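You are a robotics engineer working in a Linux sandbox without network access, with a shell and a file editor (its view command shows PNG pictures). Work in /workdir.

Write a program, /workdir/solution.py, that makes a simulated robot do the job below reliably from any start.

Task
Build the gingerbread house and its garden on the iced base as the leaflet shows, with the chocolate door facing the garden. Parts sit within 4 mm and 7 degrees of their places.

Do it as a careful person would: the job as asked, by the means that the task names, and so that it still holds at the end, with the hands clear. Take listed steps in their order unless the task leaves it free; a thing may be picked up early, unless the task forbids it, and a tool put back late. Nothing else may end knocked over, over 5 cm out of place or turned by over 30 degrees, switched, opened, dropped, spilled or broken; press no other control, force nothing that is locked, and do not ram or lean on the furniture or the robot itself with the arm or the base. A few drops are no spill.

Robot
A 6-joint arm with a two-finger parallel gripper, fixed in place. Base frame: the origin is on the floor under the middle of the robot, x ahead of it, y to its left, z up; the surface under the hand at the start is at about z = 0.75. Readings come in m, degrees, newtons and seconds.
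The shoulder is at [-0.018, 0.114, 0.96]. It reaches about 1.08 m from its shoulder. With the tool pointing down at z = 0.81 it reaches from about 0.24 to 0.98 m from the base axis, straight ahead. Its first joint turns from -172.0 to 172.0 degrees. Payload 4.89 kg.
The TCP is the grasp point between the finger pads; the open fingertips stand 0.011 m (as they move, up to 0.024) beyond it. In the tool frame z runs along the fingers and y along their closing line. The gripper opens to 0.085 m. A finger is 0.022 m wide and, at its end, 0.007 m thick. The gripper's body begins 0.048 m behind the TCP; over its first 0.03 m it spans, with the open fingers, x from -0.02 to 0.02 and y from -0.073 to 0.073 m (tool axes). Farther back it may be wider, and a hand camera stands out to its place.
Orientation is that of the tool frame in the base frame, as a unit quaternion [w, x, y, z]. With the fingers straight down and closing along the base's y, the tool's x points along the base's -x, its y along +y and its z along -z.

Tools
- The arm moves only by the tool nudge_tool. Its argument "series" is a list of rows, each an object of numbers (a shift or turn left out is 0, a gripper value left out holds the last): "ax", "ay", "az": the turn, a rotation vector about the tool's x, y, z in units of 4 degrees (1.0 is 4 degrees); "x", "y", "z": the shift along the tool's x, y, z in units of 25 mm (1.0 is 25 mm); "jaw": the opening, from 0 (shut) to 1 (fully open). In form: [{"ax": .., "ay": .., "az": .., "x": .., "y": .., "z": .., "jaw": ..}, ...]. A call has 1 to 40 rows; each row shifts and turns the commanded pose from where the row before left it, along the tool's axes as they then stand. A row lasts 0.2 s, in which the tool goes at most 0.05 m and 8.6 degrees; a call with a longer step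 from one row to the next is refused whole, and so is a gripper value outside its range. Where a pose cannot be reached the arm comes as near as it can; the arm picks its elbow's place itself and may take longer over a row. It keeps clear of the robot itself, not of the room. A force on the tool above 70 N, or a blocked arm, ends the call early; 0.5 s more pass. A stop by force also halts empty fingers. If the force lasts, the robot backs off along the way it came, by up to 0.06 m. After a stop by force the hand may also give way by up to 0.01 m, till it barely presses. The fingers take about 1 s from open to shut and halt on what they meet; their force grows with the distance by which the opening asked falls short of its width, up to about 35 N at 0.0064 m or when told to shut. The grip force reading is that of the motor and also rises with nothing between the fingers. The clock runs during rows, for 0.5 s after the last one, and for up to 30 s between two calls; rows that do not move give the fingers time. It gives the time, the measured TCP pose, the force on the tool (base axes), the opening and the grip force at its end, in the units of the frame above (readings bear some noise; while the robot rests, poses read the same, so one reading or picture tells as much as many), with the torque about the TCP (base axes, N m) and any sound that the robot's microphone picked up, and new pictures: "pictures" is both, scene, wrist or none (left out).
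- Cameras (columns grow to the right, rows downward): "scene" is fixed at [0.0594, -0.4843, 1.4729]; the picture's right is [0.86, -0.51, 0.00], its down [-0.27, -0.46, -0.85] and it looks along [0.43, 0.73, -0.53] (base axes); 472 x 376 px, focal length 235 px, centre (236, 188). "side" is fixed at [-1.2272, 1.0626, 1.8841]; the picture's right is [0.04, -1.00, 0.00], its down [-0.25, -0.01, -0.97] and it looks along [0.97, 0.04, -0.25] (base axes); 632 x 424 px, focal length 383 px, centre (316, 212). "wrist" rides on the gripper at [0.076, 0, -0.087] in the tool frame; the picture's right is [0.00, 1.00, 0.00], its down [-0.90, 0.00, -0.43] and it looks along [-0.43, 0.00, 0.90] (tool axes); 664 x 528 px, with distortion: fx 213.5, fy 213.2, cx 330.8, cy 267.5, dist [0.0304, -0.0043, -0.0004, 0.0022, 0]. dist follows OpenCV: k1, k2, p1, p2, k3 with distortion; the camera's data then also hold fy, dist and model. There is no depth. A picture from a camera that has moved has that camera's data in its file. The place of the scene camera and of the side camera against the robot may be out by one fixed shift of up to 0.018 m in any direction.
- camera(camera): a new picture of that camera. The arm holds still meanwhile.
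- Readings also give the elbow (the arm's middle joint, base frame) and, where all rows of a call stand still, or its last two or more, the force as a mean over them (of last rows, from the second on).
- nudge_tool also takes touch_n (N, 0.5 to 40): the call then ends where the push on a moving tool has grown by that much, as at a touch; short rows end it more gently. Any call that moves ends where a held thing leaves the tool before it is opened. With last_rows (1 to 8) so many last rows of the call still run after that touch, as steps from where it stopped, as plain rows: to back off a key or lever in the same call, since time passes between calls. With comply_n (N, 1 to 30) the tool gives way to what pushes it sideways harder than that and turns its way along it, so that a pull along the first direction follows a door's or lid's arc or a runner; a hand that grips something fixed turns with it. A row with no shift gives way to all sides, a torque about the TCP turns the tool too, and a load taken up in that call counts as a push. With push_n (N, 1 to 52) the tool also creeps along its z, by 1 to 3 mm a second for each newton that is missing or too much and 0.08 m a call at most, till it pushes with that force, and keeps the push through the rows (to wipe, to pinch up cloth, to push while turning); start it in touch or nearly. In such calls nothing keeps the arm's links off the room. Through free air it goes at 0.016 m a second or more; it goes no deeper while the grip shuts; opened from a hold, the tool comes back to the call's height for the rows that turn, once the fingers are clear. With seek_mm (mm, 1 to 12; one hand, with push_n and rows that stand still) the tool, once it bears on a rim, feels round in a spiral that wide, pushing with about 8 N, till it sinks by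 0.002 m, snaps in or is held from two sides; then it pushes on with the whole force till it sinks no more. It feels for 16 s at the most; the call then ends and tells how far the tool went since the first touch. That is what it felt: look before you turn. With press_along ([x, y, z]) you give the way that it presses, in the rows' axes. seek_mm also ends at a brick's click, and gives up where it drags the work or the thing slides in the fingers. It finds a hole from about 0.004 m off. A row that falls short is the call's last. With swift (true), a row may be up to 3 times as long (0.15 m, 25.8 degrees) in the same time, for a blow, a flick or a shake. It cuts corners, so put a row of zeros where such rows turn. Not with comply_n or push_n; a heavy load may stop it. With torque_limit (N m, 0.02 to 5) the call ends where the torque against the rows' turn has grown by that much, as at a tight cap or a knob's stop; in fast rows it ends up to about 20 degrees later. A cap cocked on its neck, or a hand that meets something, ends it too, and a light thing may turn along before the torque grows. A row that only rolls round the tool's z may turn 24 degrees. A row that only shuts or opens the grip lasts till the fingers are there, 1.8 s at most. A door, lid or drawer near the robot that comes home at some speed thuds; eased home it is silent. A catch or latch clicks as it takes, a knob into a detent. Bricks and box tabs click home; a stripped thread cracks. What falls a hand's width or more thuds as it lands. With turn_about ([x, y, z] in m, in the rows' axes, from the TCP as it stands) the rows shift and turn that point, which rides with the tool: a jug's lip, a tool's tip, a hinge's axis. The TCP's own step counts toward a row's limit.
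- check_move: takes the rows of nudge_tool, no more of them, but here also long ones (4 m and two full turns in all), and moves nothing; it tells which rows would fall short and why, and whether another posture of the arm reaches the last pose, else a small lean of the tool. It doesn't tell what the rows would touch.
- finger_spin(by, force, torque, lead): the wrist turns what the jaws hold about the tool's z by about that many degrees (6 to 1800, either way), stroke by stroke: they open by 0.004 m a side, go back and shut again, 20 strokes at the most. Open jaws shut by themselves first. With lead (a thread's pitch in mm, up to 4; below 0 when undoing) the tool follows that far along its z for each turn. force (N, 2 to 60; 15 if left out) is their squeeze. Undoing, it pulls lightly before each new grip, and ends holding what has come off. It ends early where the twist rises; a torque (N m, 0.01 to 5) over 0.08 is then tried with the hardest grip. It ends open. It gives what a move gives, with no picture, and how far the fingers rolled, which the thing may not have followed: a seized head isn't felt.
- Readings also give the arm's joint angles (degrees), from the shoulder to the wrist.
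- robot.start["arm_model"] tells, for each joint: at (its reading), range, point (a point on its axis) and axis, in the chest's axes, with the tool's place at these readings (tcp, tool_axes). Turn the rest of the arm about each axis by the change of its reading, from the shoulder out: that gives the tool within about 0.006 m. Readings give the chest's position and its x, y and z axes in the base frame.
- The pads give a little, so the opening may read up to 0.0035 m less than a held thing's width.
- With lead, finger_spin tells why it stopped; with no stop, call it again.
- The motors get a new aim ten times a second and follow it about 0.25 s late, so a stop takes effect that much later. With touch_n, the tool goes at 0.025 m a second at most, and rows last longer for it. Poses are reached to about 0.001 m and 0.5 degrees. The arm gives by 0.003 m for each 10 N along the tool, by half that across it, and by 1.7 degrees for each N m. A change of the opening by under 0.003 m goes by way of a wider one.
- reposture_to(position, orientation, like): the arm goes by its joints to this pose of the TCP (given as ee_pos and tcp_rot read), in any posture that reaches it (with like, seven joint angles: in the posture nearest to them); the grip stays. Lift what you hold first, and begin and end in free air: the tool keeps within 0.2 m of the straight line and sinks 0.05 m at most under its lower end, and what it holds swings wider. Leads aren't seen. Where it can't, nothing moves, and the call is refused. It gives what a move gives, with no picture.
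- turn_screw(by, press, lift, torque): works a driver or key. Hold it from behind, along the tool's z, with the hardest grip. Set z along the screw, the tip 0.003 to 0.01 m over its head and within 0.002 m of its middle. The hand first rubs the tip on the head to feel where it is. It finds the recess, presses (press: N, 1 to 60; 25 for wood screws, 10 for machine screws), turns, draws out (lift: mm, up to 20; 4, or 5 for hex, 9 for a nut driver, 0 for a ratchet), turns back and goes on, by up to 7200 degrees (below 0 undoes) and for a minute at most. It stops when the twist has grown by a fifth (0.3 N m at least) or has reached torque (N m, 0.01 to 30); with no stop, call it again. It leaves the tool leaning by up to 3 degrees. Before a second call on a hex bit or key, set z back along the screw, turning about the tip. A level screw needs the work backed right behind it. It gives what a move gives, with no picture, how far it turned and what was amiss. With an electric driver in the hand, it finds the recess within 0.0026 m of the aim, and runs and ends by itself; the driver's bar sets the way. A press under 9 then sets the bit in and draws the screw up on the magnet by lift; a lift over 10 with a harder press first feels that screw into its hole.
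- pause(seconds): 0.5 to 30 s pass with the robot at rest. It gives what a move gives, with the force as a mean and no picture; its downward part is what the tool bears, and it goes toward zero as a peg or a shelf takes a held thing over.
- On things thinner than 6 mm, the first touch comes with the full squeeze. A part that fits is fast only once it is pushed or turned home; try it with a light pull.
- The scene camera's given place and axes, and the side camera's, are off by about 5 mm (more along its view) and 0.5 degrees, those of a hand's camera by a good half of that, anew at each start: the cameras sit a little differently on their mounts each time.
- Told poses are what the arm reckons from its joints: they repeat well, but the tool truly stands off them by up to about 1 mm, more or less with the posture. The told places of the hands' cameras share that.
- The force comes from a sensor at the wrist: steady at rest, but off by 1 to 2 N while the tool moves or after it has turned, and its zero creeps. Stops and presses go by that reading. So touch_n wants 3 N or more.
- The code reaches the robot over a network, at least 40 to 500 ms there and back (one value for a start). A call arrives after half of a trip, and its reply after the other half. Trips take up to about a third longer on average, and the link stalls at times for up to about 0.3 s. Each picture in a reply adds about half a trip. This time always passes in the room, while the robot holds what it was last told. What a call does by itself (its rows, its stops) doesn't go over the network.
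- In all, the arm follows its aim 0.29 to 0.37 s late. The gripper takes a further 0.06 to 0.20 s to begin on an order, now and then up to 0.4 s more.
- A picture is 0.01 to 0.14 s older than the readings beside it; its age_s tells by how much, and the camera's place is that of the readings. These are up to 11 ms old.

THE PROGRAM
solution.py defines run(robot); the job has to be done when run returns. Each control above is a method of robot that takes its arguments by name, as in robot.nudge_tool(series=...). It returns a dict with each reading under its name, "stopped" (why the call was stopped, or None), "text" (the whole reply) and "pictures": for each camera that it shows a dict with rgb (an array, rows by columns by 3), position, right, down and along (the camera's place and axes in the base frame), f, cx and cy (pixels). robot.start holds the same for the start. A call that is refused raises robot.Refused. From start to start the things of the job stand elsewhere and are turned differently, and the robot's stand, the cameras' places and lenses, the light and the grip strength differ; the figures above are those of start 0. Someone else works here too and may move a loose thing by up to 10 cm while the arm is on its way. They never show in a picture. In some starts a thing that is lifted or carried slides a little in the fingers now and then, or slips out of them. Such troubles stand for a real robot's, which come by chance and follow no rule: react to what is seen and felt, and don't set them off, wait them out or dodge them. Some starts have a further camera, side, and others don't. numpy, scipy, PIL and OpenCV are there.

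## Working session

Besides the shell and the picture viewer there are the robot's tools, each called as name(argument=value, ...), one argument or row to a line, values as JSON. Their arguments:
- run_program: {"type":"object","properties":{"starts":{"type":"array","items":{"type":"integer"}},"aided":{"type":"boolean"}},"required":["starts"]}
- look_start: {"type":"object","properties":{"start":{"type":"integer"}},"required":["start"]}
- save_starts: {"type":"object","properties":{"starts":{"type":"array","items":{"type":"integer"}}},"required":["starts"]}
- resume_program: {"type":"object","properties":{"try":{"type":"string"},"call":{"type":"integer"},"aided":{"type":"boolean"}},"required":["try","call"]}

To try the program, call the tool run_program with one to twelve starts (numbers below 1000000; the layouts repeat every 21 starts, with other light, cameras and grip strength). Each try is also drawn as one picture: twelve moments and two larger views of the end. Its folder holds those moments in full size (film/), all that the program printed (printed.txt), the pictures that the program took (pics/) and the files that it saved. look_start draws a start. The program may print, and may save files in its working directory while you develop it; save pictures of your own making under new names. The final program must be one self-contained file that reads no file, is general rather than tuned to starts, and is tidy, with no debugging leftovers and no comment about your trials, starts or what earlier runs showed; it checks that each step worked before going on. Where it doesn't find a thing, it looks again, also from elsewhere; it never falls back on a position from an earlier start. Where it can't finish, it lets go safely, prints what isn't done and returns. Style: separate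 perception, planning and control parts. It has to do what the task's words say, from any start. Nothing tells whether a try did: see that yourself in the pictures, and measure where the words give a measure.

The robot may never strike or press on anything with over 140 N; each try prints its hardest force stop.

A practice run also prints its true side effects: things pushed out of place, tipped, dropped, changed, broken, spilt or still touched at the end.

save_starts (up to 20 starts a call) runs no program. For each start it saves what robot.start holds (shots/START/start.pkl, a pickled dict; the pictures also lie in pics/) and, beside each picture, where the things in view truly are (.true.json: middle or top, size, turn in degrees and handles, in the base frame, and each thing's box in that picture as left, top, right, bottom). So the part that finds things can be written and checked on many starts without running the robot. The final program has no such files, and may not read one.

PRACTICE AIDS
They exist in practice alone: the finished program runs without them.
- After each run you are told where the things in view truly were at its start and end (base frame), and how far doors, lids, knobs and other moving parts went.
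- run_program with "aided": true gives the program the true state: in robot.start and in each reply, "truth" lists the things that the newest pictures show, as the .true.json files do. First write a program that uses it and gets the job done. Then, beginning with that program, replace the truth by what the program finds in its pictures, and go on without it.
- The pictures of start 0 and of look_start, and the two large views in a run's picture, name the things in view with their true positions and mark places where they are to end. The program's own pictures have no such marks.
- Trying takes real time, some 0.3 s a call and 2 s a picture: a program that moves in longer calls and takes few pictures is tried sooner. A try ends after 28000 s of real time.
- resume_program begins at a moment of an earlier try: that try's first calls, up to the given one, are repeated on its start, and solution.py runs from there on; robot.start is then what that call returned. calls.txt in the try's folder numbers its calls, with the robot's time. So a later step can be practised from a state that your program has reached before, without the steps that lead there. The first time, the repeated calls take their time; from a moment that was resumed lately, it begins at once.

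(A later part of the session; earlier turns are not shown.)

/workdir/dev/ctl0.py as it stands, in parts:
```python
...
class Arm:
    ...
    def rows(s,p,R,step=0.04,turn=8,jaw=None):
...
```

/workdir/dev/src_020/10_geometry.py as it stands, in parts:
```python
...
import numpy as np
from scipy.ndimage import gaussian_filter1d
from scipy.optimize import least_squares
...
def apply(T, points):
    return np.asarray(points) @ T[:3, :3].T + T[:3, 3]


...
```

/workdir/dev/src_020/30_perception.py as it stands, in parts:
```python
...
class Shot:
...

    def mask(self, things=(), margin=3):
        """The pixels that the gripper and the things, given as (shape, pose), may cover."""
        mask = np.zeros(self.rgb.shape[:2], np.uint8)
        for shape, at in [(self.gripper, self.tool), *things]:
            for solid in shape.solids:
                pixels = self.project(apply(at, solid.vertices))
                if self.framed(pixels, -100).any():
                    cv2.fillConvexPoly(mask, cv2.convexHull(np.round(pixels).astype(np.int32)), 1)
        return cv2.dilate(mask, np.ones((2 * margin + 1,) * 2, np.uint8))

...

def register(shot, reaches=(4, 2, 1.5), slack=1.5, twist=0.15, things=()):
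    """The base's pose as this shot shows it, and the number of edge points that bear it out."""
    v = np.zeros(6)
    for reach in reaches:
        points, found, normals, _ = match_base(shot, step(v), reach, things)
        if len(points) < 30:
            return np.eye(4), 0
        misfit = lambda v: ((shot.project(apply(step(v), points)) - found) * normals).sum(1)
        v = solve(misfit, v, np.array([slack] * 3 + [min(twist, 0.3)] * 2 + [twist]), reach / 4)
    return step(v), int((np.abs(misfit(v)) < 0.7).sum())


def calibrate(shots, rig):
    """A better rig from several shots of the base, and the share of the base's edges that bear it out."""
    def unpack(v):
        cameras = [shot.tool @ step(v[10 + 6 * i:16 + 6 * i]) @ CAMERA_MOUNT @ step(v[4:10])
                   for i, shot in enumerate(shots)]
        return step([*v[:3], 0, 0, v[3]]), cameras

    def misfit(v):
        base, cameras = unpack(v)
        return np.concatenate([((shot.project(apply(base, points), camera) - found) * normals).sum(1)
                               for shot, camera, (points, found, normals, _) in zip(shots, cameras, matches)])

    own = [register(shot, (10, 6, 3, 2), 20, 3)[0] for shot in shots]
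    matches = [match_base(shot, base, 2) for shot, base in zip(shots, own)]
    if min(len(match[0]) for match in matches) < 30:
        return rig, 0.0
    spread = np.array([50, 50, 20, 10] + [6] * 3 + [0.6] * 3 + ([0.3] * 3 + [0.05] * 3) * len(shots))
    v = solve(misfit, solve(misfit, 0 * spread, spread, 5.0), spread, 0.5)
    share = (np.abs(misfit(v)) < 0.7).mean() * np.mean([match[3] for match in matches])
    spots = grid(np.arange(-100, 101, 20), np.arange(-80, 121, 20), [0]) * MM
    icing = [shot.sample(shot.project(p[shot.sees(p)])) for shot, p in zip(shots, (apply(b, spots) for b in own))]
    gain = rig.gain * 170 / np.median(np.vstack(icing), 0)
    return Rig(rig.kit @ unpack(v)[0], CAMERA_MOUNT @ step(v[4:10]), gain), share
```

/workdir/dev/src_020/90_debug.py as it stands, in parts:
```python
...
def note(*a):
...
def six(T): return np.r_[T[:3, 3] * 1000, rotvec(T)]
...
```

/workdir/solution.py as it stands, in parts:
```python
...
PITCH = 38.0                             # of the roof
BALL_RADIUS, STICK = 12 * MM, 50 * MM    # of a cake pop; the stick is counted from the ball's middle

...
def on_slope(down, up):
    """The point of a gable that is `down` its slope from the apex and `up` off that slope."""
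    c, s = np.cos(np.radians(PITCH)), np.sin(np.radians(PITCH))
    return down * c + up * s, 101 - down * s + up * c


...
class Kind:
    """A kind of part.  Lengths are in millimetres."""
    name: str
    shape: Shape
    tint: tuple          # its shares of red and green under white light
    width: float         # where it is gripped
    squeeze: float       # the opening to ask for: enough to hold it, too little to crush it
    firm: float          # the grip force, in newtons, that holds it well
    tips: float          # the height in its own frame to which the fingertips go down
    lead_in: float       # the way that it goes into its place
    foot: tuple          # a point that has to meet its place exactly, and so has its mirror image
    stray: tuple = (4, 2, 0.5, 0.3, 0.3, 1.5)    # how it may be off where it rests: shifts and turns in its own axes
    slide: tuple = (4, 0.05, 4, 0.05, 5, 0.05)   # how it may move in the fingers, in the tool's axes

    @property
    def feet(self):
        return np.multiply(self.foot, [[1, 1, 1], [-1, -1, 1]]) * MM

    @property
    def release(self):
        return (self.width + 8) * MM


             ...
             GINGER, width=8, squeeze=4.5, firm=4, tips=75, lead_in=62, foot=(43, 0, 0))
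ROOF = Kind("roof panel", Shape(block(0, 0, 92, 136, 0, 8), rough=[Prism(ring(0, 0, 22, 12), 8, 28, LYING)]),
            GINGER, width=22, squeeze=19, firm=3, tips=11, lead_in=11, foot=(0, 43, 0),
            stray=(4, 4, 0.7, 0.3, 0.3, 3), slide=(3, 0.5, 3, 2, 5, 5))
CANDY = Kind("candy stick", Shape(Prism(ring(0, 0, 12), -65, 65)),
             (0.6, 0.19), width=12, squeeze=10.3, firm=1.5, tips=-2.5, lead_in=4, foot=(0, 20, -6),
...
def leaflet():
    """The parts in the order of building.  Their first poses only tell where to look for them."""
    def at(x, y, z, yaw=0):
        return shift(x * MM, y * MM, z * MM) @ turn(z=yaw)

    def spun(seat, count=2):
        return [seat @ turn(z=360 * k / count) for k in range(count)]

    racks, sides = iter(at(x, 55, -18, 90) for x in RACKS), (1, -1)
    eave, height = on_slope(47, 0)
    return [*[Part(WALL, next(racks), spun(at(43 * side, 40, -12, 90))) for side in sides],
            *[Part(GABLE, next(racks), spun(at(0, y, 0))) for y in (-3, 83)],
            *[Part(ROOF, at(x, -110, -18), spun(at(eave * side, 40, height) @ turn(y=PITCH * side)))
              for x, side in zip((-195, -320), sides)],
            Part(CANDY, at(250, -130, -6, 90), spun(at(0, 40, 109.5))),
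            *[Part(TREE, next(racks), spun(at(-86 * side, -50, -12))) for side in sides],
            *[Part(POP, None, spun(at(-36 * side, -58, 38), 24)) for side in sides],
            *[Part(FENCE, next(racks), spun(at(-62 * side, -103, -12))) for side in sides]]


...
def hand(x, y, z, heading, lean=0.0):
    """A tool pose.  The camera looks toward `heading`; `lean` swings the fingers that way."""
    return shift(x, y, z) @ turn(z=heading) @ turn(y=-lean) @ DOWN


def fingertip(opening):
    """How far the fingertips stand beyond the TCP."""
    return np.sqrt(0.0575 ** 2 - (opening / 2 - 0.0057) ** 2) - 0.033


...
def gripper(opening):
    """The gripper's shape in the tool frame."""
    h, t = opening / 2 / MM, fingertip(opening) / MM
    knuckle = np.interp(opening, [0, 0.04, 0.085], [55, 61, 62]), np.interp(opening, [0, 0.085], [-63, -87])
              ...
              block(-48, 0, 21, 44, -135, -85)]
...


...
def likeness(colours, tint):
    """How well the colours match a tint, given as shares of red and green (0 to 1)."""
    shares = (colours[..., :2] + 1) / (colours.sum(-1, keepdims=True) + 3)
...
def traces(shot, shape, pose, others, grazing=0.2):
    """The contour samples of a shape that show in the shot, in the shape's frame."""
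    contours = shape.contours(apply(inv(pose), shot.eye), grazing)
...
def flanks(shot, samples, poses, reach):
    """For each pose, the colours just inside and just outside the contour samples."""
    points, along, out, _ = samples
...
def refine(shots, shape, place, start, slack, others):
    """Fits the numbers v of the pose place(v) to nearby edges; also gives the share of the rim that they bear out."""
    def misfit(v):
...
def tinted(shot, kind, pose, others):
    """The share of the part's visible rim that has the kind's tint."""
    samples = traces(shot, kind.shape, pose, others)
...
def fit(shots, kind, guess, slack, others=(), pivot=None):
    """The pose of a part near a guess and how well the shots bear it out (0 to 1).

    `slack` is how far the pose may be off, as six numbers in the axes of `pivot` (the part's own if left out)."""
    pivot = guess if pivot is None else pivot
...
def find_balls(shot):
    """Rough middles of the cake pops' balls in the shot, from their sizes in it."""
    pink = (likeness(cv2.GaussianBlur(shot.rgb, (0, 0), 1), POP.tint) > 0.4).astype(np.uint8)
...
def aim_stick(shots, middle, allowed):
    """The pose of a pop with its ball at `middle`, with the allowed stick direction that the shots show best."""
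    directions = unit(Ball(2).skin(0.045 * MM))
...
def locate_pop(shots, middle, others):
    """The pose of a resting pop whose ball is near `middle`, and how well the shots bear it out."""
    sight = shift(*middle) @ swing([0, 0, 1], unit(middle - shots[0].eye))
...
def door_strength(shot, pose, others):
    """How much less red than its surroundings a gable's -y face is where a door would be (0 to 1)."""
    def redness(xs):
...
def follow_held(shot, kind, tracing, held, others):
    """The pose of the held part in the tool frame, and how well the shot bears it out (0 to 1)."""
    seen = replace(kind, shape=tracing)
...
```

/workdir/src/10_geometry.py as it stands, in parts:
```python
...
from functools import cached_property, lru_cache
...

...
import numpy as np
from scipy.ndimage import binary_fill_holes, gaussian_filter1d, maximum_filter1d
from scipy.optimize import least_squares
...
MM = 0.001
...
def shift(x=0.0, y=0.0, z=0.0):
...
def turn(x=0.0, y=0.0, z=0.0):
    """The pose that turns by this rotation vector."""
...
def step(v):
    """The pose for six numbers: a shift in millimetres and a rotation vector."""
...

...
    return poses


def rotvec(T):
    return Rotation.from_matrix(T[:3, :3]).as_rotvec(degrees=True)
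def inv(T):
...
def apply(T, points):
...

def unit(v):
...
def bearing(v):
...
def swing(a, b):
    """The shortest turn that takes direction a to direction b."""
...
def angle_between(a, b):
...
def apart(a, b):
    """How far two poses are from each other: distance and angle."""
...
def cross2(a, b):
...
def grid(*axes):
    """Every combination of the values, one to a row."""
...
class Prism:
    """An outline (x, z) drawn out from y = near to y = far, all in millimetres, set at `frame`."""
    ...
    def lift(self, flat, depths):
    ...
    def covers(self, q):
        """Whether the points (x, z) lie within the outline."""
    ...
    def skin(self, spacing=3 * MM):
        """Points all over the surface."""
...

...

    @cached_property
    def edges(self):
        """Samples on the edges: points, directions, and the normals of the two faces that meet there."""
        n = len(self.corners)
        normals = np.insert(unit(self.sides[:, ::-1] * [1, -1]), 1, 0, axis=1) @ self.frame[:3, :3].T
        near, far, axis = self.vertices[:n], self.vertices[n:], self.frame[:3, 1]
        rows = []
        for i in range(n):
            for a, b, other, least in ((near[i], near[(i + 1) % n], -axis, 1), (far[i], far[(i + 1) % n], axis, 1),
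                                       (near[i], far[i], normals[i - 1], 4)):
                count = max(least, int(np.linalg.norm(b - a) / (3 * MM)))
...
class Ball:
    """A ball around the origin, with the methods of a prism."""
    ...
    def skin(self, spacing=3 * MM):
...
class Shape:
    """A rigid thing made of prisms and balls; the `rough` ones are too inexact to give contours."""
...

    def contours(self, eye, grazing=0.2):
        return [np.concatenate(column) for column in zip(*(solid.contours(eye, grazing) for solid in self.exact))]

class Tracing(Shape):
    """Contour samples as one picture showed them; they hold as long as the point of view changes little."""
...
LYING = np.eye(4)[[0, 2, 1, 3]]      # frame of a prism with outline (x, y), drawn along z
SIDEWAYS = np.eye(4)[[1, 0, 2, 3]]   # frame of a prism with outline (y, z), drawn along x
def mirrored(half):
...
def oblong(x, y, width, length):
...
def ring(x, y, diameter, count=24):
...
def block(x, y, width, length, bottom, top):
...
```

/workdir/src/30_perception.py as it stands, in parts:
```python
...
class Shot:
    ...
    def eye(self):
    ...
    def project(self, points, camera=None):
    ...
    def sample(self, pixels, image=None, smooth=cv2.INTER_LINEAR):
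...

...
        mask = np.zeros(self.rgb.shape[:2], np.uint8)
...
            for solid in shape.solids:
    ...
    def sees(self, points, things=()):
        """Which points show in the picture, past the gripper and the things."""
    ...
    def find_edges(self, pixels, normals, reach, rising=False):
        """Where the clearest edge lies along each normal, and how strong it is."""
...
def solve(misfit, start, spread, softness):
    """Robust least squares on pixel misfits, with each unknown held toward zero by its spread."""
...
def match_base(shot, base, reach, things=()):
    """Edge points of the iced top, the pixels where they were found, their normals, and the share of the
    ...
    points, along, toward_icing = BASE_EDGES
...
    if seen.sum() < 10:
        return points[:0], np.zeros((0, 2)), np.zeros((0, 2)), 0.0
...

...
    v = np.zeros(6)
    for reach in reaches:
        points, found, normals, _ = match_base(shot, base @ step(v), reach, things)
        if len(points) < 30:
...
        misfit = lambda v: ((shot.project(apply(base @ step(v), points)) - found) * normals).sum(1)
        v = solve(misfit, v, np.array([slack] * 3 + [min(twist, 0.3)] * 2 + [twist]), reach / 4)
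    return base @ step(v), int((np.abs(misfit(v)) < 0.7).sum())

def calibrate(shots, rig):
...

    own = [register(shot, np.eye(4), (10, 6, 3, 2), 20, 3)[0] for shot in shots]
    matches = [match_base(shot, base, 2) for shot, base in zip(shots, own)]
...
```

View /tmp/a.png

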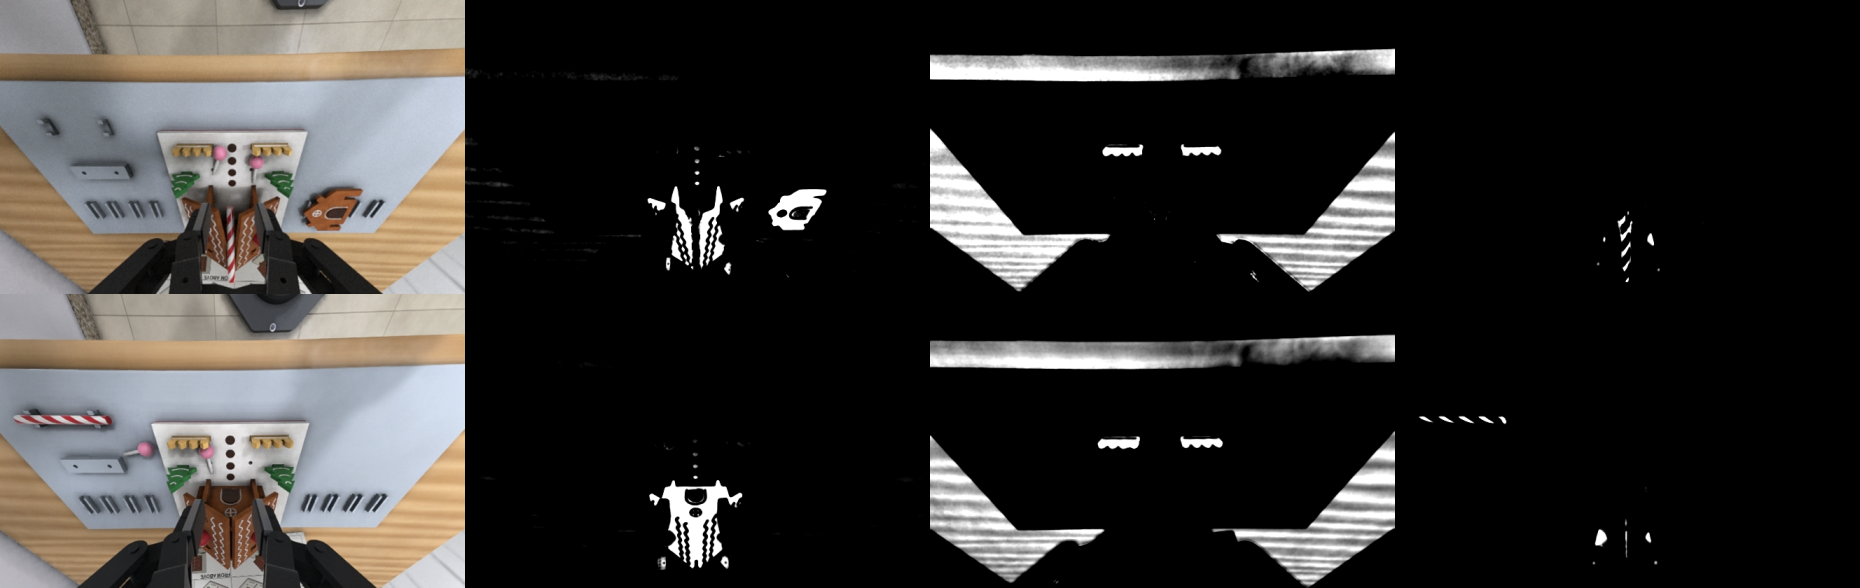

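```bash
cd /workdir && rm -rf dev/src_020 && cp -r src dev/src_020 && cat > src/20_kit.py <<'E'


# ======================================================================================== the hand

FULL_OPENING = 0.085
CAMERA_BODY = Shape(Prism([(37, -145), (37, -120), (62, -92), (91, -78), (106, -112)], -18, 18))
WRIST_JOINT, WRIST_LENGTH = Ball(130).skin(8 * MM), 0.242
DOWN = turn(y=180)


def hand(x, y, z, heading, lean=0.0):
    """A tool pose.  The camera looks toward `heading`; `lean` swings the fingers that way."""
    return shift(x, y, z) @ turn(z=heading) @ turn(y=-lean) @ DOWN


def heading_of(tool):
    return bearing(-(inv(swing([0, 0, -1], tool[:3, 2])) @ tool)[:3, 0])


def withdrawn(tool, distance):
    """The tool pose from which the fingers come to a grip, and to which they leave it."""
    return shift(z=distance) @ tool if abs(tool[2, 1]) < 0.1 else tool @ shift(z=-distance)


def fingertip(opening):
    """How far the fingertips stand beyond the TCP."""
    return np.sqrt(0.0575 ** 2 - (opening / 2 - 0.0057) ** 2) - 0.033


@lru_cache(None)
def gripper(opening):
    """The gripper's shape in the tool frame."""
    h, t = opening / 2 / MM, fingertip(opening) / MM
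    knuckle = np.interp(opening, [0, 0.04, 0.085], [55, 61, 62]), np.interp(opening, [0, 0.085], [-63, -87])
    finger = [(h, t), (h + 8, t), (h + 14, t - 22), (h + 15, t - 37), (h, t - 37)]
    joint = [(h, t - 37), (h + 20, t - 37), (h + 32, t - 47), (knuckle[0] + 7, knuckle[1] + 3),
             (knuckle[0] + 5, knuckle[1] - 7), (20, -90), (7, -78), (h, t - 50)]
    link = [(h + 1, t - 40), (h + 14, t - 40), (20, -78), (7, -78)]
    prisms = [Prism(ring(0, 0, 78, 12), -190, -66, LYING), block(0, 0, 38, 36, -66, -50),
              block(-48, 0, 21, 44, -135, -85)]
    for side in (-1, 1):
        for outline, half in ((finger, 11), (joint, 14), (link, 19.5)):
            prisms.append(Prism([(side * y, z) for y, z in outline], -half, half, SIDEWAYS))
    return Shape(*prisms)


@dataclass(frozen=True)
class Pinch:
    """How the fingers close on a part.  Lengths are in millimetres."""
    width: float         # of the part there
    loosest: float       # the opening to ask for first
    tightest: float      # the least that may be asked without crushing it
    firm: float          # the grip force, in newtons, that holds it well

    def opening(self, play):
        return round(min((self.width + play) * MM, FULL_OPENING), 4)


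@dataclass(eq=False)
class Grip:
    """A way to hold a part."""
    tool: np.ndarray     # in the part's frame
    pinch: Pinch
    cost: float
    final: bool          # whether the part can be set into its place with it


def grip_at(frame, pinch, heading, lean=0, aside=0, depth=0, cost=0.0, final=False):
    """The grip from the frame's +z side whose fingertips end `depth` millimetres past its origin."""
    reach = shift(aside * MM, 0, depth * MM - fingertip(pinch.width * MM))
    return Grip(frame @ hand(0, 0, 0, heading, lean) @ reach, pinch, cost, final)


# ======================================================================================= kit model

BASE_HEIGHT = 0.776                      # of the iced top over the floor, roughly
BOARD, TABLE = -18 * MM, -26 * MM        # in the kit frame
ROOM_WALL = 0.44                         # its x in the kit frame
PITCH = 38.0                             # of the roof
BALL_RADIUS, STICK = 12 * MM, 50 * MM    # of a cake pop; the stick is counted from the ball's middle

BASE = Shape(block(0, 0, 240, 250, -18, 0))
BASE_SLOTS = [oblong(side * x, y, width, length) for side in (-1, 1)
              for x, y, width, length in ((43, 40, 9.1, 126.6), (86, -50, 21.6, 9.1), (62, -103, 61.6, 9.1))]
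BASE_HOLES = [ring(side * 36, -58, 6.8, 8) for side in (-1, 1)]
BASE_PATH = [ring(0, -28 - 24 * k, 15.9, 16) for k in range(4)]
PASTRY_BOARD = Shape(block(0, -20, 760, 340, -26, -18))
RACKS = -180, -225, -275, -325, 180, 225, 275, 320
SOCKETS = np.array([(220, -50, -16), (280, -50, -16), (-36, -58, -12), (36, -58, -12)]) * MM
FIXTURES = Shape(block(250, -50, 100, 28, -18, -4),
                 *[block(x, y, 8, 6, -18, -4) for x in (205, 295) for y in (-139, -121)],
                 *[block(x + side * 7, 55, 5, 50, -18, -10) for x in RACKS for side in (-1, 1)])
LEAFLET = Shape(Prism([(158, -26), (250, 245), (420, 245), (420, -26)], -300, 300, SIDEWAYS))

UPRIGHT, POP_LYING = np.eye(4), turn(y=-79.6)
FLAT, ON_END = [turn(x=90), turn(x=-90)], [turn(y=90), turn(y=-90)]


@dataclass(eq=False)
class Kind:
    """A kind of part.  Lengths are in millimetres."""
    name: str
    shape: Shape
    tint: tuple          # its shares of red and green under white light
    grips: list
    stances: list        # how it can rest on a level surface
    lead_in: float       # the way that it goes into its place
    foot: tuple          # a point that has to meet its place exactly, and so has its mirror image
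    stray: tuple = (4, 2, 0.5, 0.3, 0.3, 1.5)    # how it may be off where it stands: shifts and turns in its own axes
    slide: tuple = (4, 0.05, 4, 0.05, 5, 0.05)   # how it may move in the fingers, in the tool's axes

    @property
    def feet(self):
        return np.multiply(self.foot, [[1, 1, 1], [-1, -1, 1]]) * MM


def on_slope(down, up):
    """The point of a gable that is `down` its slope from the apex and `up` off that slope."""
    c, s = np.cos(np.radians(PITCH)), np.sin(np.radians(PITCH))
    return down * c + up * s, 101 - down * s + up * c


def plate(name, half_outline, tint, faces, tips, edges, stances=(), **more):
    """A flat biscuit.  It is set into its place by its faces, with the fingertips at height `tips`.  Fallen over, it
    is taken by its `edges`: a point (x, z), the closing line's angle to z there, and the pinch."""
    shape = Shape(Prism(mirrored(half_outline), -4, 4))
    grips = [grip_at(shift(z=tips * MM), faces, heading, final=True) for heading in (0, 180)]
    for way, heading in grid(range(0, 360, 45), (0, 180)):
        frame = shape.middle @ turn(y=way)
        points = apply(inv(frame), shape.skin)
        grips.append(grip_at(frame, faces, heading, depth=30 - points[np.abs(points[:, 0]) < 11 * MM, 2].max() / MM, cost=1))
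    (x, z), way, pinch = edges
    for face, side, lean, heading in grid((0, 180), (1, -1)[:1 + bool(x)], (-48, -38, 0, 38, 48), (0, 180)):
        frame = turn(z=face) @ shift(side * x * MM, 0, z * MM) @ turn(y=side * way) @ turn(x=90) @ shift(z=-2.3 * MM)
        grips.append(grip_at(frame, pinch, heading, lean, aside=-11 * np.sign(lean), cost=2))
    return Kind(name, shape, tint, grips, [UPRIGHT, *stances, *FLAT], **more)


def pop_grips(pinch):
    """Grips on the ball.  A lying pop has to be taken aslant from behind, so that it can be stood up."""
    lying = inv(POP_LYING)
    return [*[grip_at(lying, pinch, 180 + off, lean, 4, 7.5, abs(off) / 14 + abs(lean + 42) / 10, True)
              for off, lean in grid((-24, -12, 0, 12, 24), (-36, -44, -52))],
            *[grip_at(lying, pinch, heading + off, 0, aside, 9, abs(off) / 12 + abs(aside) / 2)
              for heading, off, aside in grid((0, 180), range(-45, 46, 15), (-6, 0, 6))],
            *[grip_at(UPRIGHT, pinch, heading, 0, 0, 9, final=True) for heading in range(0, 360, 30)]]


GINGER = 0.51, 0.305
STURDY, FRAIL = Pinch(8, 4.5, 4.5, 4), Pinch(8, 7.3, 7.3, 1.6)
WALL = plate("wall", [(61, 0), (62.5, 1.5), (62.5, 73), (50, 73), (47.7, 70), (47.7, 38), (38.3, 38), (38.3, 70), (36, 73)],
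             GINGER, STURDY, 55, ((24, 36.5), 0, Pinch(73, 70.5, 68.5, 7)), ON_END, lead_in=12, foot=(61, 0, 0))
GABLE = plate("gable", [(36, 0), (38.3, 3), (38.3, 28), (47.7, 28), (47.7, 3), (50, 0), (62.5, 0), (62.5, 52.2),
                        on_slope(53, 0), on_slope(53, 8), on_slope(51, 11), on_slope(43, 11), on_slope(41, 8),
                        on_slope(41, 0), (0, 101)],
              GINGER, STURDY, 75, (on_slope(47, 7.5), 90 + PITCH, Pinch(12, 9, 8, 8)), lead_in=62, foot=(43, 0, 0))
TREE = plate("tree", [(10, 0), (10, 18), (26, 18), (13, 39.5), (20, 39.5), (8, 60), (14, 60), (0, 82)],
             (0.25, 0.475), FRAIL, 52, ((0, 39.5), 90, Pinch(40, 39, 37, 2.5)), lead_in=12, foot=(10, 0, 0))
FENCE = plate("fence", [(28.5, 0), (30, 1.5), (30, 38.5), (24, 45), (18, 38.5), (18, 28), (14, 28), (14, 38.5), (8, 45),
                        (2, 38.5), (2, 28)],
              (0.445, 0.355), FRAIL, 25, ((0, 27), 90, Pinch(60, 59, 57, 2.5)), lead_in=12, foot=(29, 0, 0))
PLATES = WALL, GABLE, TREE, FENCE
ROOF = Kind("roof panel", Shape(block(0, 0, 92, 136, 0, 8), rough=[Prism(ring(0, 0, 22, 12), 8, 28, LYING)]), GINGER,
            [grip_at(shift(z=11 * MM), Pinch(22, 19, 19, 3), heading, final=heading % 180 == 90)
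             for heading in range(0, 360, 45)],
            [UPRIGHT], lead_in=11, foot=(0, 43, 0), stray=(4, 4, 0.7, 0.3, 0.3, 3), slide=(3, 0.5, 3, 2, 5, 5))
CANDY = Kind("candy stick", Shape(Prism(ring(0, 0, 12), -65, 65)), (0.6, 0.19),
             [grip_at(shift(y=along * MM), Pinch(12, 10.3, 9.9, 1.5), heading, depth=2.5, cost=abs(along) / 8,
                      final=abs(along) <= 30) for along, heading in grid((0, -15, 15, -30, 30, -55, 55), (90, 270))],
             [UPRIGHT], lead_in=4, foot=(0, 20, -6), stray=(4, 4, 0.7, 0.3, 0.01, 3), slide=(6, 0.2, 3, 0.01, 5, 0.5))
POP = Kind("cake pop", Shape(Ball(24), Prism(ring(0, 0, 6, 16), -50, -11, LYING)), (0.42, 0.26),
           pop_grips(Pinch(23.2, 22.3, 20.7, 0.9)), [POP_LYING], lead_in=12, foot=(0, 0, -50),
           stray=(1.5, 1.5, 0.6, 2, 2, 0.01), slide=(4, 0.3, 4, 0.01, 0.01, 0.01))
BALL = replace(POP, shape=Shape(POP.shape.solids[0]))


def stands(pose):
    return angle_between(pose[:3, 2], [0, 0, 1]) < 3


def settled(kind, pose):
    """A pose as seen, evened out by what is known of how such a part rests."""
    if kind is POP:
        socket = min(SOCKETS, key=lambda socket: np.linalg.norm(pose[:3, 3] - socket))
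        if np.linalg.norm(pose[:3, 3] - socket - [0, 0, STICK]) < 10 * MM:
            return shift(*socket) @ swing([0, 0, 1], pose[:3, 3] - socket) @ shift(z=STICK)
        pose = pose @ turn(z=bearing(pose[2]))
    if kind is CANDY:
        pose = pose @ turn(y=bearing(pose[2, [2, 0]]))
    middle = shift(*(pose @ kind.shape.middle)[:3, 3])
    for stance in kind.stances:
        up = pose[:3, :3] @ stance[2, :3]
        even = middle @ swing(up, [0, 0, 1]) @ inv(middle) @ pose
        gap = min(apply(even, kind.shape.skin)[:, 2].min() - np.array([TABLE, BOARD, 0]), key=abs)
        if angle_between(up, [0, 0, 1]) < 4 and abs(gap) < 1.5 * MM:
            return shift(z=-gap) @ even
    return pose


@dataclass(eq=False)
class Part:
    """A part, where it is thought to be, and the poses on the base in which it would sit right."""
    kind: Kind
    pose: np.ndarray
    seats: list
    missing: bool = False        # then its pose only tells where to look first
    seated: bool = False
    tries: int = 0               # to get it into its place
    failed: list = field(default_factory=list)   # the grips that did not hold it


def leaflet():
    """The parts in the order of building.  Their first poses only tell where to look for them."""
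    def at(x, y, z, yaw=0):
        return shift(x * MM, y * MM, z * MM) @ turn(z=yaw)

    def spun(seat, count=2):
        return [seat @ turn(z=360 * k / count) for k in range(count)]

    racks, sides = iter(at(x, 55, -18, 90) for x in RACKS), (1, -1)
    eave, height = on_slope(47, 0)
    return [*[Part(WALL, next(racks), spun(at(43 * side, 40, -12, 90))) for side in sides],
            *[Part(GABLE, next(racks), spun(at(0, y, 0))) for y in (-3, 83)],
            *[Part(ROOF, at(x, -110, -18), spun(at(eave * side, 40, height) @ turn(y=PITCH * side)))
              for x, side in zip((-195, -320), sides)],
            Part(CANDY, at(250, -130, -6, 90), spun(at(0, 40, 109.5))),
            *[Part(TREE, next(racks), spun(at(-86 * side, -50, -12))) for side in sides],
            *[Part(POP, at(200, -100, 0), spun(at(-36 * side, -58, 38), 24), missing=True) for side in sides],
            *[Part(FENCE, next(racks), spun(at(-62 * side, -103, -12))) for side in sides]]
E
python3 - <<'E'
import re
p='/workdir/src/10_geometry.py'; s=open(p).read()
s=s.replace('''    @cached_property
    def edges(self):''','''    def patches(self, spacing):
        """Patches that cover the surface: their middles, and their normals times their areas."""
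        spread = lambda a, b: np.linspace(a, b, 2 * int(np.linalg.norm(b - a) / spacing) + 3)[1::2]
        face = grid(*map(spread, self.corners.min(0), self.corners.max(0)))
        face, area = face[self.covers(face)], cross2(self.corners, self.sides).sum() / 2
        pieces = [(self.lift(face, [y]), [0, side * area, 0]) for y, side in ((self.near, -1), (self.far, 1))]
        pieces += [(self.lift(spread(a, a + (x, z)), spread(self.near, self.far)), np.multiply([z, 0, -x], self.far - self.near))
                   for a, (x, z) in zip(self.corners, self.sides)]
        return np.array([(point, self.frame[:3, :3] @ normal / len(points)) for points, normal in pieces for point in points])

    @cached_property
    def edges(self):''')
s=s.replace('''    def contours(self, eye, grazing=0.2):
        return [np.concatenate''','''    @cached_property
    def middle(self):
        return shift(*(self.skin.min(0) + self.skin.max(0)) / 2)

    @cached_property
    def size(self):
        return np.ptp(self.skin, axis=0).max()

    def contours(self, eye, grazing=0.2):
        return [np.concatenate''')
s=s.replace('''def rotvec(T):''','''def steps(rows):
    """The poses for many such rows at once."""
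    poses = np.tile(np.eye(4), (len(rows), 1, 1))
    poses[:, :3, :3] = Rotation.from_rotvec(rows[:, 3:], degrees=True).as_matrix()
    poses[:, :3, 3] = rows[:, :3] * MM
    return poses


def rotvec(T):''')
s=s.replace('''    return np.asarray(points) @ T[:3, :3].T + T[:3, 3]''','''    """The points as one pose, or each of a stack of poses, places them."""
    return np.asarray(points) @ T[..., :3, :3].swapaxes(-1, -2) + (T[:3, 3] if T.ndim == 2 else T[:, None, :3, 3])''')
s=s.replace("from itertools import pairwise","from itertools import pairwise, product").replace("import gaussian_filter1d","import binary_fill_holes, gaussian_filter1d, maximum_filter1d")
open(p,'w').write(s.rstrip()+'\n')

p='/workdir/src/30_perception.py'; s=open(p).read()
s=s.replace('''    seen = shot.sees(apply(base, points), things)
    if seen.sum() < 10:''','''    on_rim = np.abs(points).max(1) > 0.12
    side_shows = ((apply(inv(base), shot.eye) - points) * toward_icing).sum(1) < 0
    seen = shot.sees(apply(base, points), things) & ~(on_rim & side_shows)
    if seen.sum() < 10:''')
s=s.replace('''def register(shot, reaches=(4, 2, 1.5), slack=1.5, twist=0.15, things=()):
    """The base's pose as this shot shows it, and the number of edge points that bear it out."""''','''def register(shot, base, reaches=(4, 2, 1.5), slack=1.5, twist=0.15, things=()):
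    """The base's pose as this shot shows it near the given one, and the number of edge points that bear it out."""''')
s=s.replace("match_base(shot, step(v), reach, things)","match_base(shot, base @ step(v), reach, things)").replace("            return np.eye(4), 0\n","            return base, 0\n")
s=s.replace("shot.project(apply(step(v), points))","shot.project(apply(base @ step(v), points))").replace("    return step(v), int(","    return base @ step(v), int(")
s=s.replace("register(shot, (10, 6, 3, 2), 20, 3)","register(shot, np.eye(4), (10, 6, 3, 2), 20, 3)")
open(p,'w').write(s)
E
cat > src/35_parts.py <<'E'


# ---------------------------------------------------------------------------------------- the parts

def likeness(colours, tint):
    """How well the colours match a tint, given as shares of red and green (0 to 1)."""
    shares = (colours[..., :2] + 1) / (colours.sum(-1, keepdims=True) + 3)
    grey = np.array([1 / 3, 1 / 3])
    way = np.subtract(tint, grey)
    depth = (shares - grey) @ way / (way @ way)
    aside = np.abs(cross2(shares - grey, way)) / (way @ way) / np.maximum(depth, 0.5)
    return np.clip((depth - 0.5) / 0.25, 0, 1) * np.clip((0.3 - aside) / 0.12, 0, 1)


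def traces(shot, shape, pose, others, grazing=0.2):
    """The contour samples of a shape that show in the shot, in the shape's frame."""
    contours = shape.contours(apply(inv(pose), shot.eye), grazing)
    seen = shot.sees(apply(pose, contours[0] + 0.3 * MM * contours[2]), [(shape, pose), *others])
    return [column[seen] for column in contours]


def flanks(shot, samples, poses, reach):
    """For each pose, the colours just inside and just outside the contour samples."""
    points, along, out, _ = samples
    placed = apply(poses, points)
    pixels, normals = shot.normals(placed, apply(poses, points + along) - placed)
    outward = shot.project(apply(poses, points + out * 0.1 * MM)) - pixels
    normals *= np.sign((outward * normals).sum(-1, keepdims=True)) * reach
    return shot.sample(pixels - normals), shot.sample(pixels + normals)


def contrast(a, b):
    return np.tanh(np.abs(a - b).sum(-1) / (0.15 * (a + b).sum(-1) + 15))


def refine(shots, shape, place, start, slack, others):
    """Fits the numbers v of the pose place(v) to nearby edges; also gives the share of the rim that they bear out."""
    def misfit(v):
        pose = place(v)
        return np.concatenate([((shot.project(apply(pose, points)) - found) * normals).sum(1)
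                               for shot, points, found, normals, _ in matches])

    v = start
    for reach in (3, 2, 1.5):
        pose, matches, expected = place(v), [], 0
        for shot in shots:
            points, along, _, rim = traces(shot, shape, pose, others)
            if len(points) < 4:
                continue
            pixels, normals = shot.normals(apply(pose, points), along @ pose[:3, :3].T)
            found, strength = shot.find_edges(pixels, normals, reach)
            good = strength > 2.5
            matches.append((shot, points[good], found[good], normals[good], rim[good]))
            expected += rim.sum()
        if expected < 4:
            return v, 0.0
        v = solve(misfit, v, slack, reach / 4)
    return v, ((np.abs(misfit(v)) < 0.8) & np.concatenate([match[4] for match in matches])).sum() / expected


def tinted(shot, kind, pose, others):
    """The share of the part's visible rim that has the kind's tint."""
    samples = traces(shot, kind.shape, pose, others)
    if samples[3].sum() < 4:
        return 0.0
    return likeness(flanks(shot, samples, pose[None], 2.5)[0][0, samples[3]], kind.tint).mean()


def fit(shots, kind, guess, slack, others=(), pivot=None):
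    """The pose of a part near a guess and how well the shots bear it out (0 to 1).

    `slack` is how far the pose may be off, as six numbers in the axes of `pivot` (the part's own if left out)."""
    pivot = guess if pivot is None else pivot
    slack, rest = np.array(slack, float), inv(pivot) @ guess
    place = lambda v: pivot @ step(v) @ rest
    random = np.random.default_rng(0)
    elite = np.zeros((1, 6))
    for scatter, reach in ((1.0, 3.0), (0.4, 2.0), (0.15, 1.5), (0.06, 1.0)):
        tries = np.vstack([elite, random.choice(elite, 1200) + random.normal(0, scatter, (1200, 6)) * slack])
        merit = -0.5 * ((tries / slack) ** 2).sum(1)
        for shot in shots:
            samples = traces(shot, kind.shape, place(elite[0]), others)
            if len(samples[0]):
                inner, outer = flanks(shot, samples, pivot @ steps(tries) @ rest, reach)
                colouring = likeness(inner, kind.tint) - 0.5 * likeness(outer, kind.tint)
                merit += (contrast(inner, outer) + 0.5 * samples[3] * colouring).sum(1)
        elite = tries[np.argsort(-merit)[:30]]
    v, support = refine(shots, kind.shape, place, elite[0], slack, others)
    return place(v), support * min(1.0, max(tinted(shot, kind, place(v), others) for shot in shots) / 0.3)


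def level_at(kind, pose):
    return shift(*(pose @ kind.shape.middle)[:3, 3])


def confirm(shot, kind, pose, others):
    """The pose of a resting part that is expected at `pose`, and how well the shot bears it out."""
    if stands(pose):
        pose, support = fit([shot], kind, pose, kind.stray, others)
    else:
        pose, support = fit([shot], kind, pose, (2, 2, 0.6, 0.6, 0.6, 2), others, level_at(kind, pose))
    return settled(kind, pose), support


def door_strength(shot, pose, others):
    """How much less red than its surroundings a gable's -y face is where a door would be (0 to 1)."""
    def redness(xs):
        points = apply(pose, grid(xs, [-6], np.arange(12, 31, 3)) * MM)
        points = points[shot.sees(points, others)]
        if len(points) < 9:
            return np.nan
        colours = shot.sample(shot.project(points))
        return np.median((colours[:, 0] - colours[:, 2]) / (colours.sum(1) + 10))

    flanking = redness([-32, -29, -26, -23, 23, 26, 29, 32])
    return np.nan_to_num(1 - redness(np.arange(-8, 9, 2)) / flanking) if flanking > 0.15 else 0.0


# --------------------------------------------------------------------------------- parts gone astray

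def find_balls(shot):
    """Rough middles of the cake pops' balls in the shot, from their sizes in it."""
    pink = (likeness(cv2.GaussianBlur(shot.rgb, (0, 0), 1), POP.tint) > 0.4).astype(np.uint8)
    pink = cv2.morphologyEx(pink, cv2.MORPH_OPEN, np.ones((5, 5), np.uint8))
    middles = []
    for blob in cv2.findContours(pink, cv2.RETR_EXTERNAL, cv2.CHAIN_APPROX_NONE)[0]:
        rays = shot.rays(blob[:, 0])
        facing = swing([0, 0, 1], rays.mean(0))
        flat = (apply(inv(facing), rays)[:, :2] * 1000).astype(np.float32)
        middle, radius = cv2.minEnclosingCircle(flat)
        if cv2.contourArea(flat) > 0.45 * np.pi * radius ** 2:
            ray = apply(facing, unit(np.array([*middle, 1000])))
            middles.append(shot.eye + ray * BALL_RADIUS / (radius / 1000 + 0.3 / shot.focal[0]))
    return [middle for middle in middles if -0.05 < middle[2] < 0.07]


def aim_stick(shots, middle, allowed):
    """The pose of a pop with its ball at `middle`, with the allowed stick direction that the shots show best."""
    directions = unit(Ball(2).skin(0.045 * MM))
    directions = directions[allowed(directions)]
    lengths = np.r_[np.linspace(16, 48, 14), 53, 55, 57] * MM
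    axis = middle + directions[:, None] * lengths[:, None]
    merit = np.zeros(len(directions))
    for shot in shots:
        across = unit(np.cross(directions[:, None], axis - shot.eye)) * 4.5 * MM
        pixels = shot.project(axis)
        hidden = shot.sample(pixels, shot.mask([(BALL.shape, shift(*middle))], 0), cv2.INTER_NEAREST)
        core, left, right = (shot.sample(shot.project(axis + side * across)) for side in (0, -1, 1))
        white = np.clip(1.5 - np.abs(core / (core.mean(-1, keepdims=True) + 1) - [1.02, 1, 0.97]).sum(-1) * 6, 0, 1)
        ridge = np.minimum(contrast(core, left), contrast(core, right)) * white * (hidden == 0)
        merit += ridge @ np.where(lengths < STICK, 1, -1)
    return shift(*middle) @ swing([0, 0, -1], directions[merit.argmax()])


def locate_pop(shots, middle, others):
    """The pose of a resting pop whose ball is near `middle`, and how well the shots bear it out."""
    sight = shift(*middle) @ swing([0, 0, 1], unit(middle - shots[0].eye))
    pose, support = fit(shots, BALL, shift(*middle), (3, 3, 10, 0.01, 0.01, 0.01), others, sight)
    middle = pose[:3, 3]
    if middle[2] > 25 * MM or middle[2] < TABLE:
        return pose, support * (settled(POP, pose)[2, 2] > 0.9) * (TABLE < middle[2] < 45 * MM)
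    allowed = lambda ways: (middle[2] + STICK * ways[:, 2] > TABLE) & (ways[:, 2] < 0.35)
    return fit(shots, POP, aim_stick(shots, middle, allowed), (1, 1, 1, 3, 3, 0.01), others)


def evidence(shot, kind, others):
    """For each pixel: 1 where it has the kind's tint and no known thing explains it, -1 where it lacks it, else 0."""
    blurred = cv2.GaussianBlur(shot.rgb, (0, 0), 1)
    tint = (likeness(blurred, kind.tint) > 0.5).astype(np.uint8)
    unknown = shot.mask([thing for thing in others if thing[0] not in (BASE, FIXTURES)], 2)
    if kind is FENCE:        # it has the colour of the table
        unknown |= 1 - shot.mask([(PASTRY_BOARD, np.eye(4))], 0, False)
    gaps = cv2.getStructuringElement(cv2.MORPH_ELLIPSE, (19, 19) if kind is CANDY else (5, 5))
    tint = binary_fill_holes(cv2.morphologyEx(tint * (1 - unknown), cv2.MORPH_CLOSE, gaps))
    return np.where(tint, 1, unknown - 1.0).astype(np.float32)


def spot_part(shot, kind, others):
    """Rough places where the shot may show a part of this kind that is not among the others."""
    if kind is POP:
        known = [pose[:3, 3] for shape, pose in others if shape is POP.shape]
        return [middle for middle in find_balls(shot) if all(np.linalg.norm(middle - ball) > 0.02 for ball in known)]
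    blobs = cv2.morphologyEx((evidence(shot, kind, others) > 0).astype(np.uint8), cv2.MORPH_OPEN, np.ones((3, 3), np.uint8))
    _, _, stats, middles = cv2.connectedComponentsWithStats(blobs)
    order = [i + 1 for i in np.argsort(-stats[1:, cv2.CC_STAT_AREA])[:2] if stats[i + 1, cv2.CC_STAT_AREA] > 120]
    places = [shot.eye - ray * shot.eye[2] / ray[2] for i in order for ray in shot.rays(middles[i]) if ray[2] < -0.4]
    return [place for place in places if (np.abs(place[:2]) < [0.45, 0.27]).all()]


def silhouette_poses(shots, kind, middle, others):
    """Distinct poses near `middle` in which the part best covers the evidence of the shots."""
    random, centred = np.random.default_rng(0), inv(kind.shape.middle)
    points, areas = np.vstack([solid.patches(kind.shape.size / 9) for solid in kind.shape.solids]).swapaxes(0, 1)
    maps = [evidence(shot, kind, others) for shot in shots]

    def merits(poses, blur):
        placed = apply(poses @ centred, points).astype(np.float32)
        normals, total = apply(poses @ centred, points + areas) - placed, 0
        for shot, signs in zip(shots, maps):
            facing = np.maximum((unit(shot.eye - placed) * normals).sum(-1), 0)
            total += (facing * shot.sample(shot.project(placed), cv2.GaussianBlur(signs, (0, 0), blur))).sum(1)
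        sunk = np.maximum(BOARD - 2 * MM - placed[..., 2].min(1), 0)
        return total - sunk * 0.03

    starts = steps(np.c_[random.normal(0, 18, (3000, 3)) + [0, 0, 10], np.zeros((3000, 3))])
    starts[:, :3, :3] = Rotation.random(len(starts), random_state=0).as_matrix()
    stances = [*kind.stances, turn(x=180)]
    for pose in starts[::2]:
        pose[:3, :3] = (turn(z=random.uniform(0, 360)) @ stances[random.integers(len(stances))])[:3, :3]
    starts = shift(*middle) @ starts
    elite = starts[np.argsort(-merits(starts, 5))[:96]]
    for count, scatter in zip((96, 96, 48, 48, 24, 24, 24, 12, 12, 12), np.geomspace(10, 1.2, 10)):
        moves = random.normal(0, scatter, (count, 30, 6)) * [0.6, 0.6, 0.6, 1, 1, 1] * (np.arange(30) > 0)[:, None]
        tries = np.repeat(elite[:count], 30, 0) @ steps(moves.reshape(-1, 6))
        merit = merits(tries, 0.5 + scatter / 3).reshape(count, 30)
        elite = tries[np.arange(count) * 30 + merit.argmax(1)][np.argsort(-merit.max(1))]
    twins = [np.eye(4), turn(z=180)]
    distinct = []
    for pose in [*elite[:1], elite[0] @ turn(x=180), elite[0] @ turn(y=180), *elite[1:]]:
        if all(apart(pose @ twin, other)[1] > 15 for other in distinct for twin in twins):
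            distinct.append(pose)
    return [pose @ centred for pose in distinct[:4]]


def locate_part(shots, kind, middle, others):
    """The pose of a part that lies anyhow near `middle`, and how well the shots bear it out."""
    if kind is POP:
        pose, support = locate_pop(shots, middle, others)
    else:
        pose, support = max((fit(shots, kind, guess, (2, 2, 3, 3, 3, 3), others, level_at(kind, guess))
                             for guess in silhouette_poses(shots, kind, middle, others)), key=lambda found: found[1])
    return settled(kind, pose), support


# ---------------------------------------------------------------------------------- the part in hand

def trace_held(shot, kind, held):
    """The held part's edges as they show now.  Of a plate seen edge-on only those across it count; of a pop, the ball."""
    pose, shape = shot.tool @ held, BALL.shape if kind is POP else kind.shape
    points, along, out, rim = traces(shot, shape, pose, [(FIXTURES, np.eye(4))], 0.04)
    placed = apply(pose, points)
    found, strength = shot.find_edges(*shot.normals(placed, along @ pose[:3, :3].T), 6 if kind is ROOF else 2.5)
    edge_on = kind in PLATES and abs(held[1, 1]) > 0.9
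    keep = (strength > 1.5) & ((np.abs(along[:, 1]) > 0.9) | (not edge_on))
    points = shot.eye + shot.rays(found) * np.linalg.norm(placed - shot.eye, axis=1, keepdims=True)
    return Tracing([column[keep] for column in (apply(inv(pose), points), along, out, rim)])


def follow_held(shot, kind, tracing, held, others):
    """The pose of the held part in the tool frame, and how well the shot bears it out (0 to 1)."""
    seen = replace(kind, shape=tracing)
    pads = shot.tool @ shift(z=12 * MM)
    kept, slid = (fit([shot], seen, shot.tool @ held, scale * np.array(kind.slide), others, pads) for scale in (0.05, 1))
    moved = np.linalg.norm(apply(slid[0], kind.feet) - apply(shot.tool @ held, kind.feet), axis=1).max()
    note("   follow", round(kept[1], 2), six(inv(pads) @ slid[0] @ inv(held) @ shift(z=12*MM)), round(slid[1], 2), moved * 1000)
    if kept[1] < 0.7 * slid[1] and moved > 1.2 * MM:
        return inv(shot.tool) @ slid[0], slid[1]
    return held, max(kept[1], slid[1])
E
python3 - <<'E'
p='/workdir/src/30_perception.py'; s=open(p).read()
s=s.replace('''    def mask(self, things=(), margin=3):
        """The pixels that the gripper and the things, given as (shape, pose), may cover."""
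        mask = np.zeros(self.rgb.shape[:2], np.uint8)
        for shape, at in [(self.gripper, self.tool), *things]:''','''    def mask(self, things=(), margin=3, with_gripper=True):
        """The pixels that the things, given as (shape, pose), and the gripper may cover."""
        mask = np.zeros(self.rgb.shape[:2], np.uint8)
        for shape, at in [(self.gripper, self.tool)] * with_gripper + [*things]:''')
open(p,'w').write(s)
E
```

```text
(no output)
```

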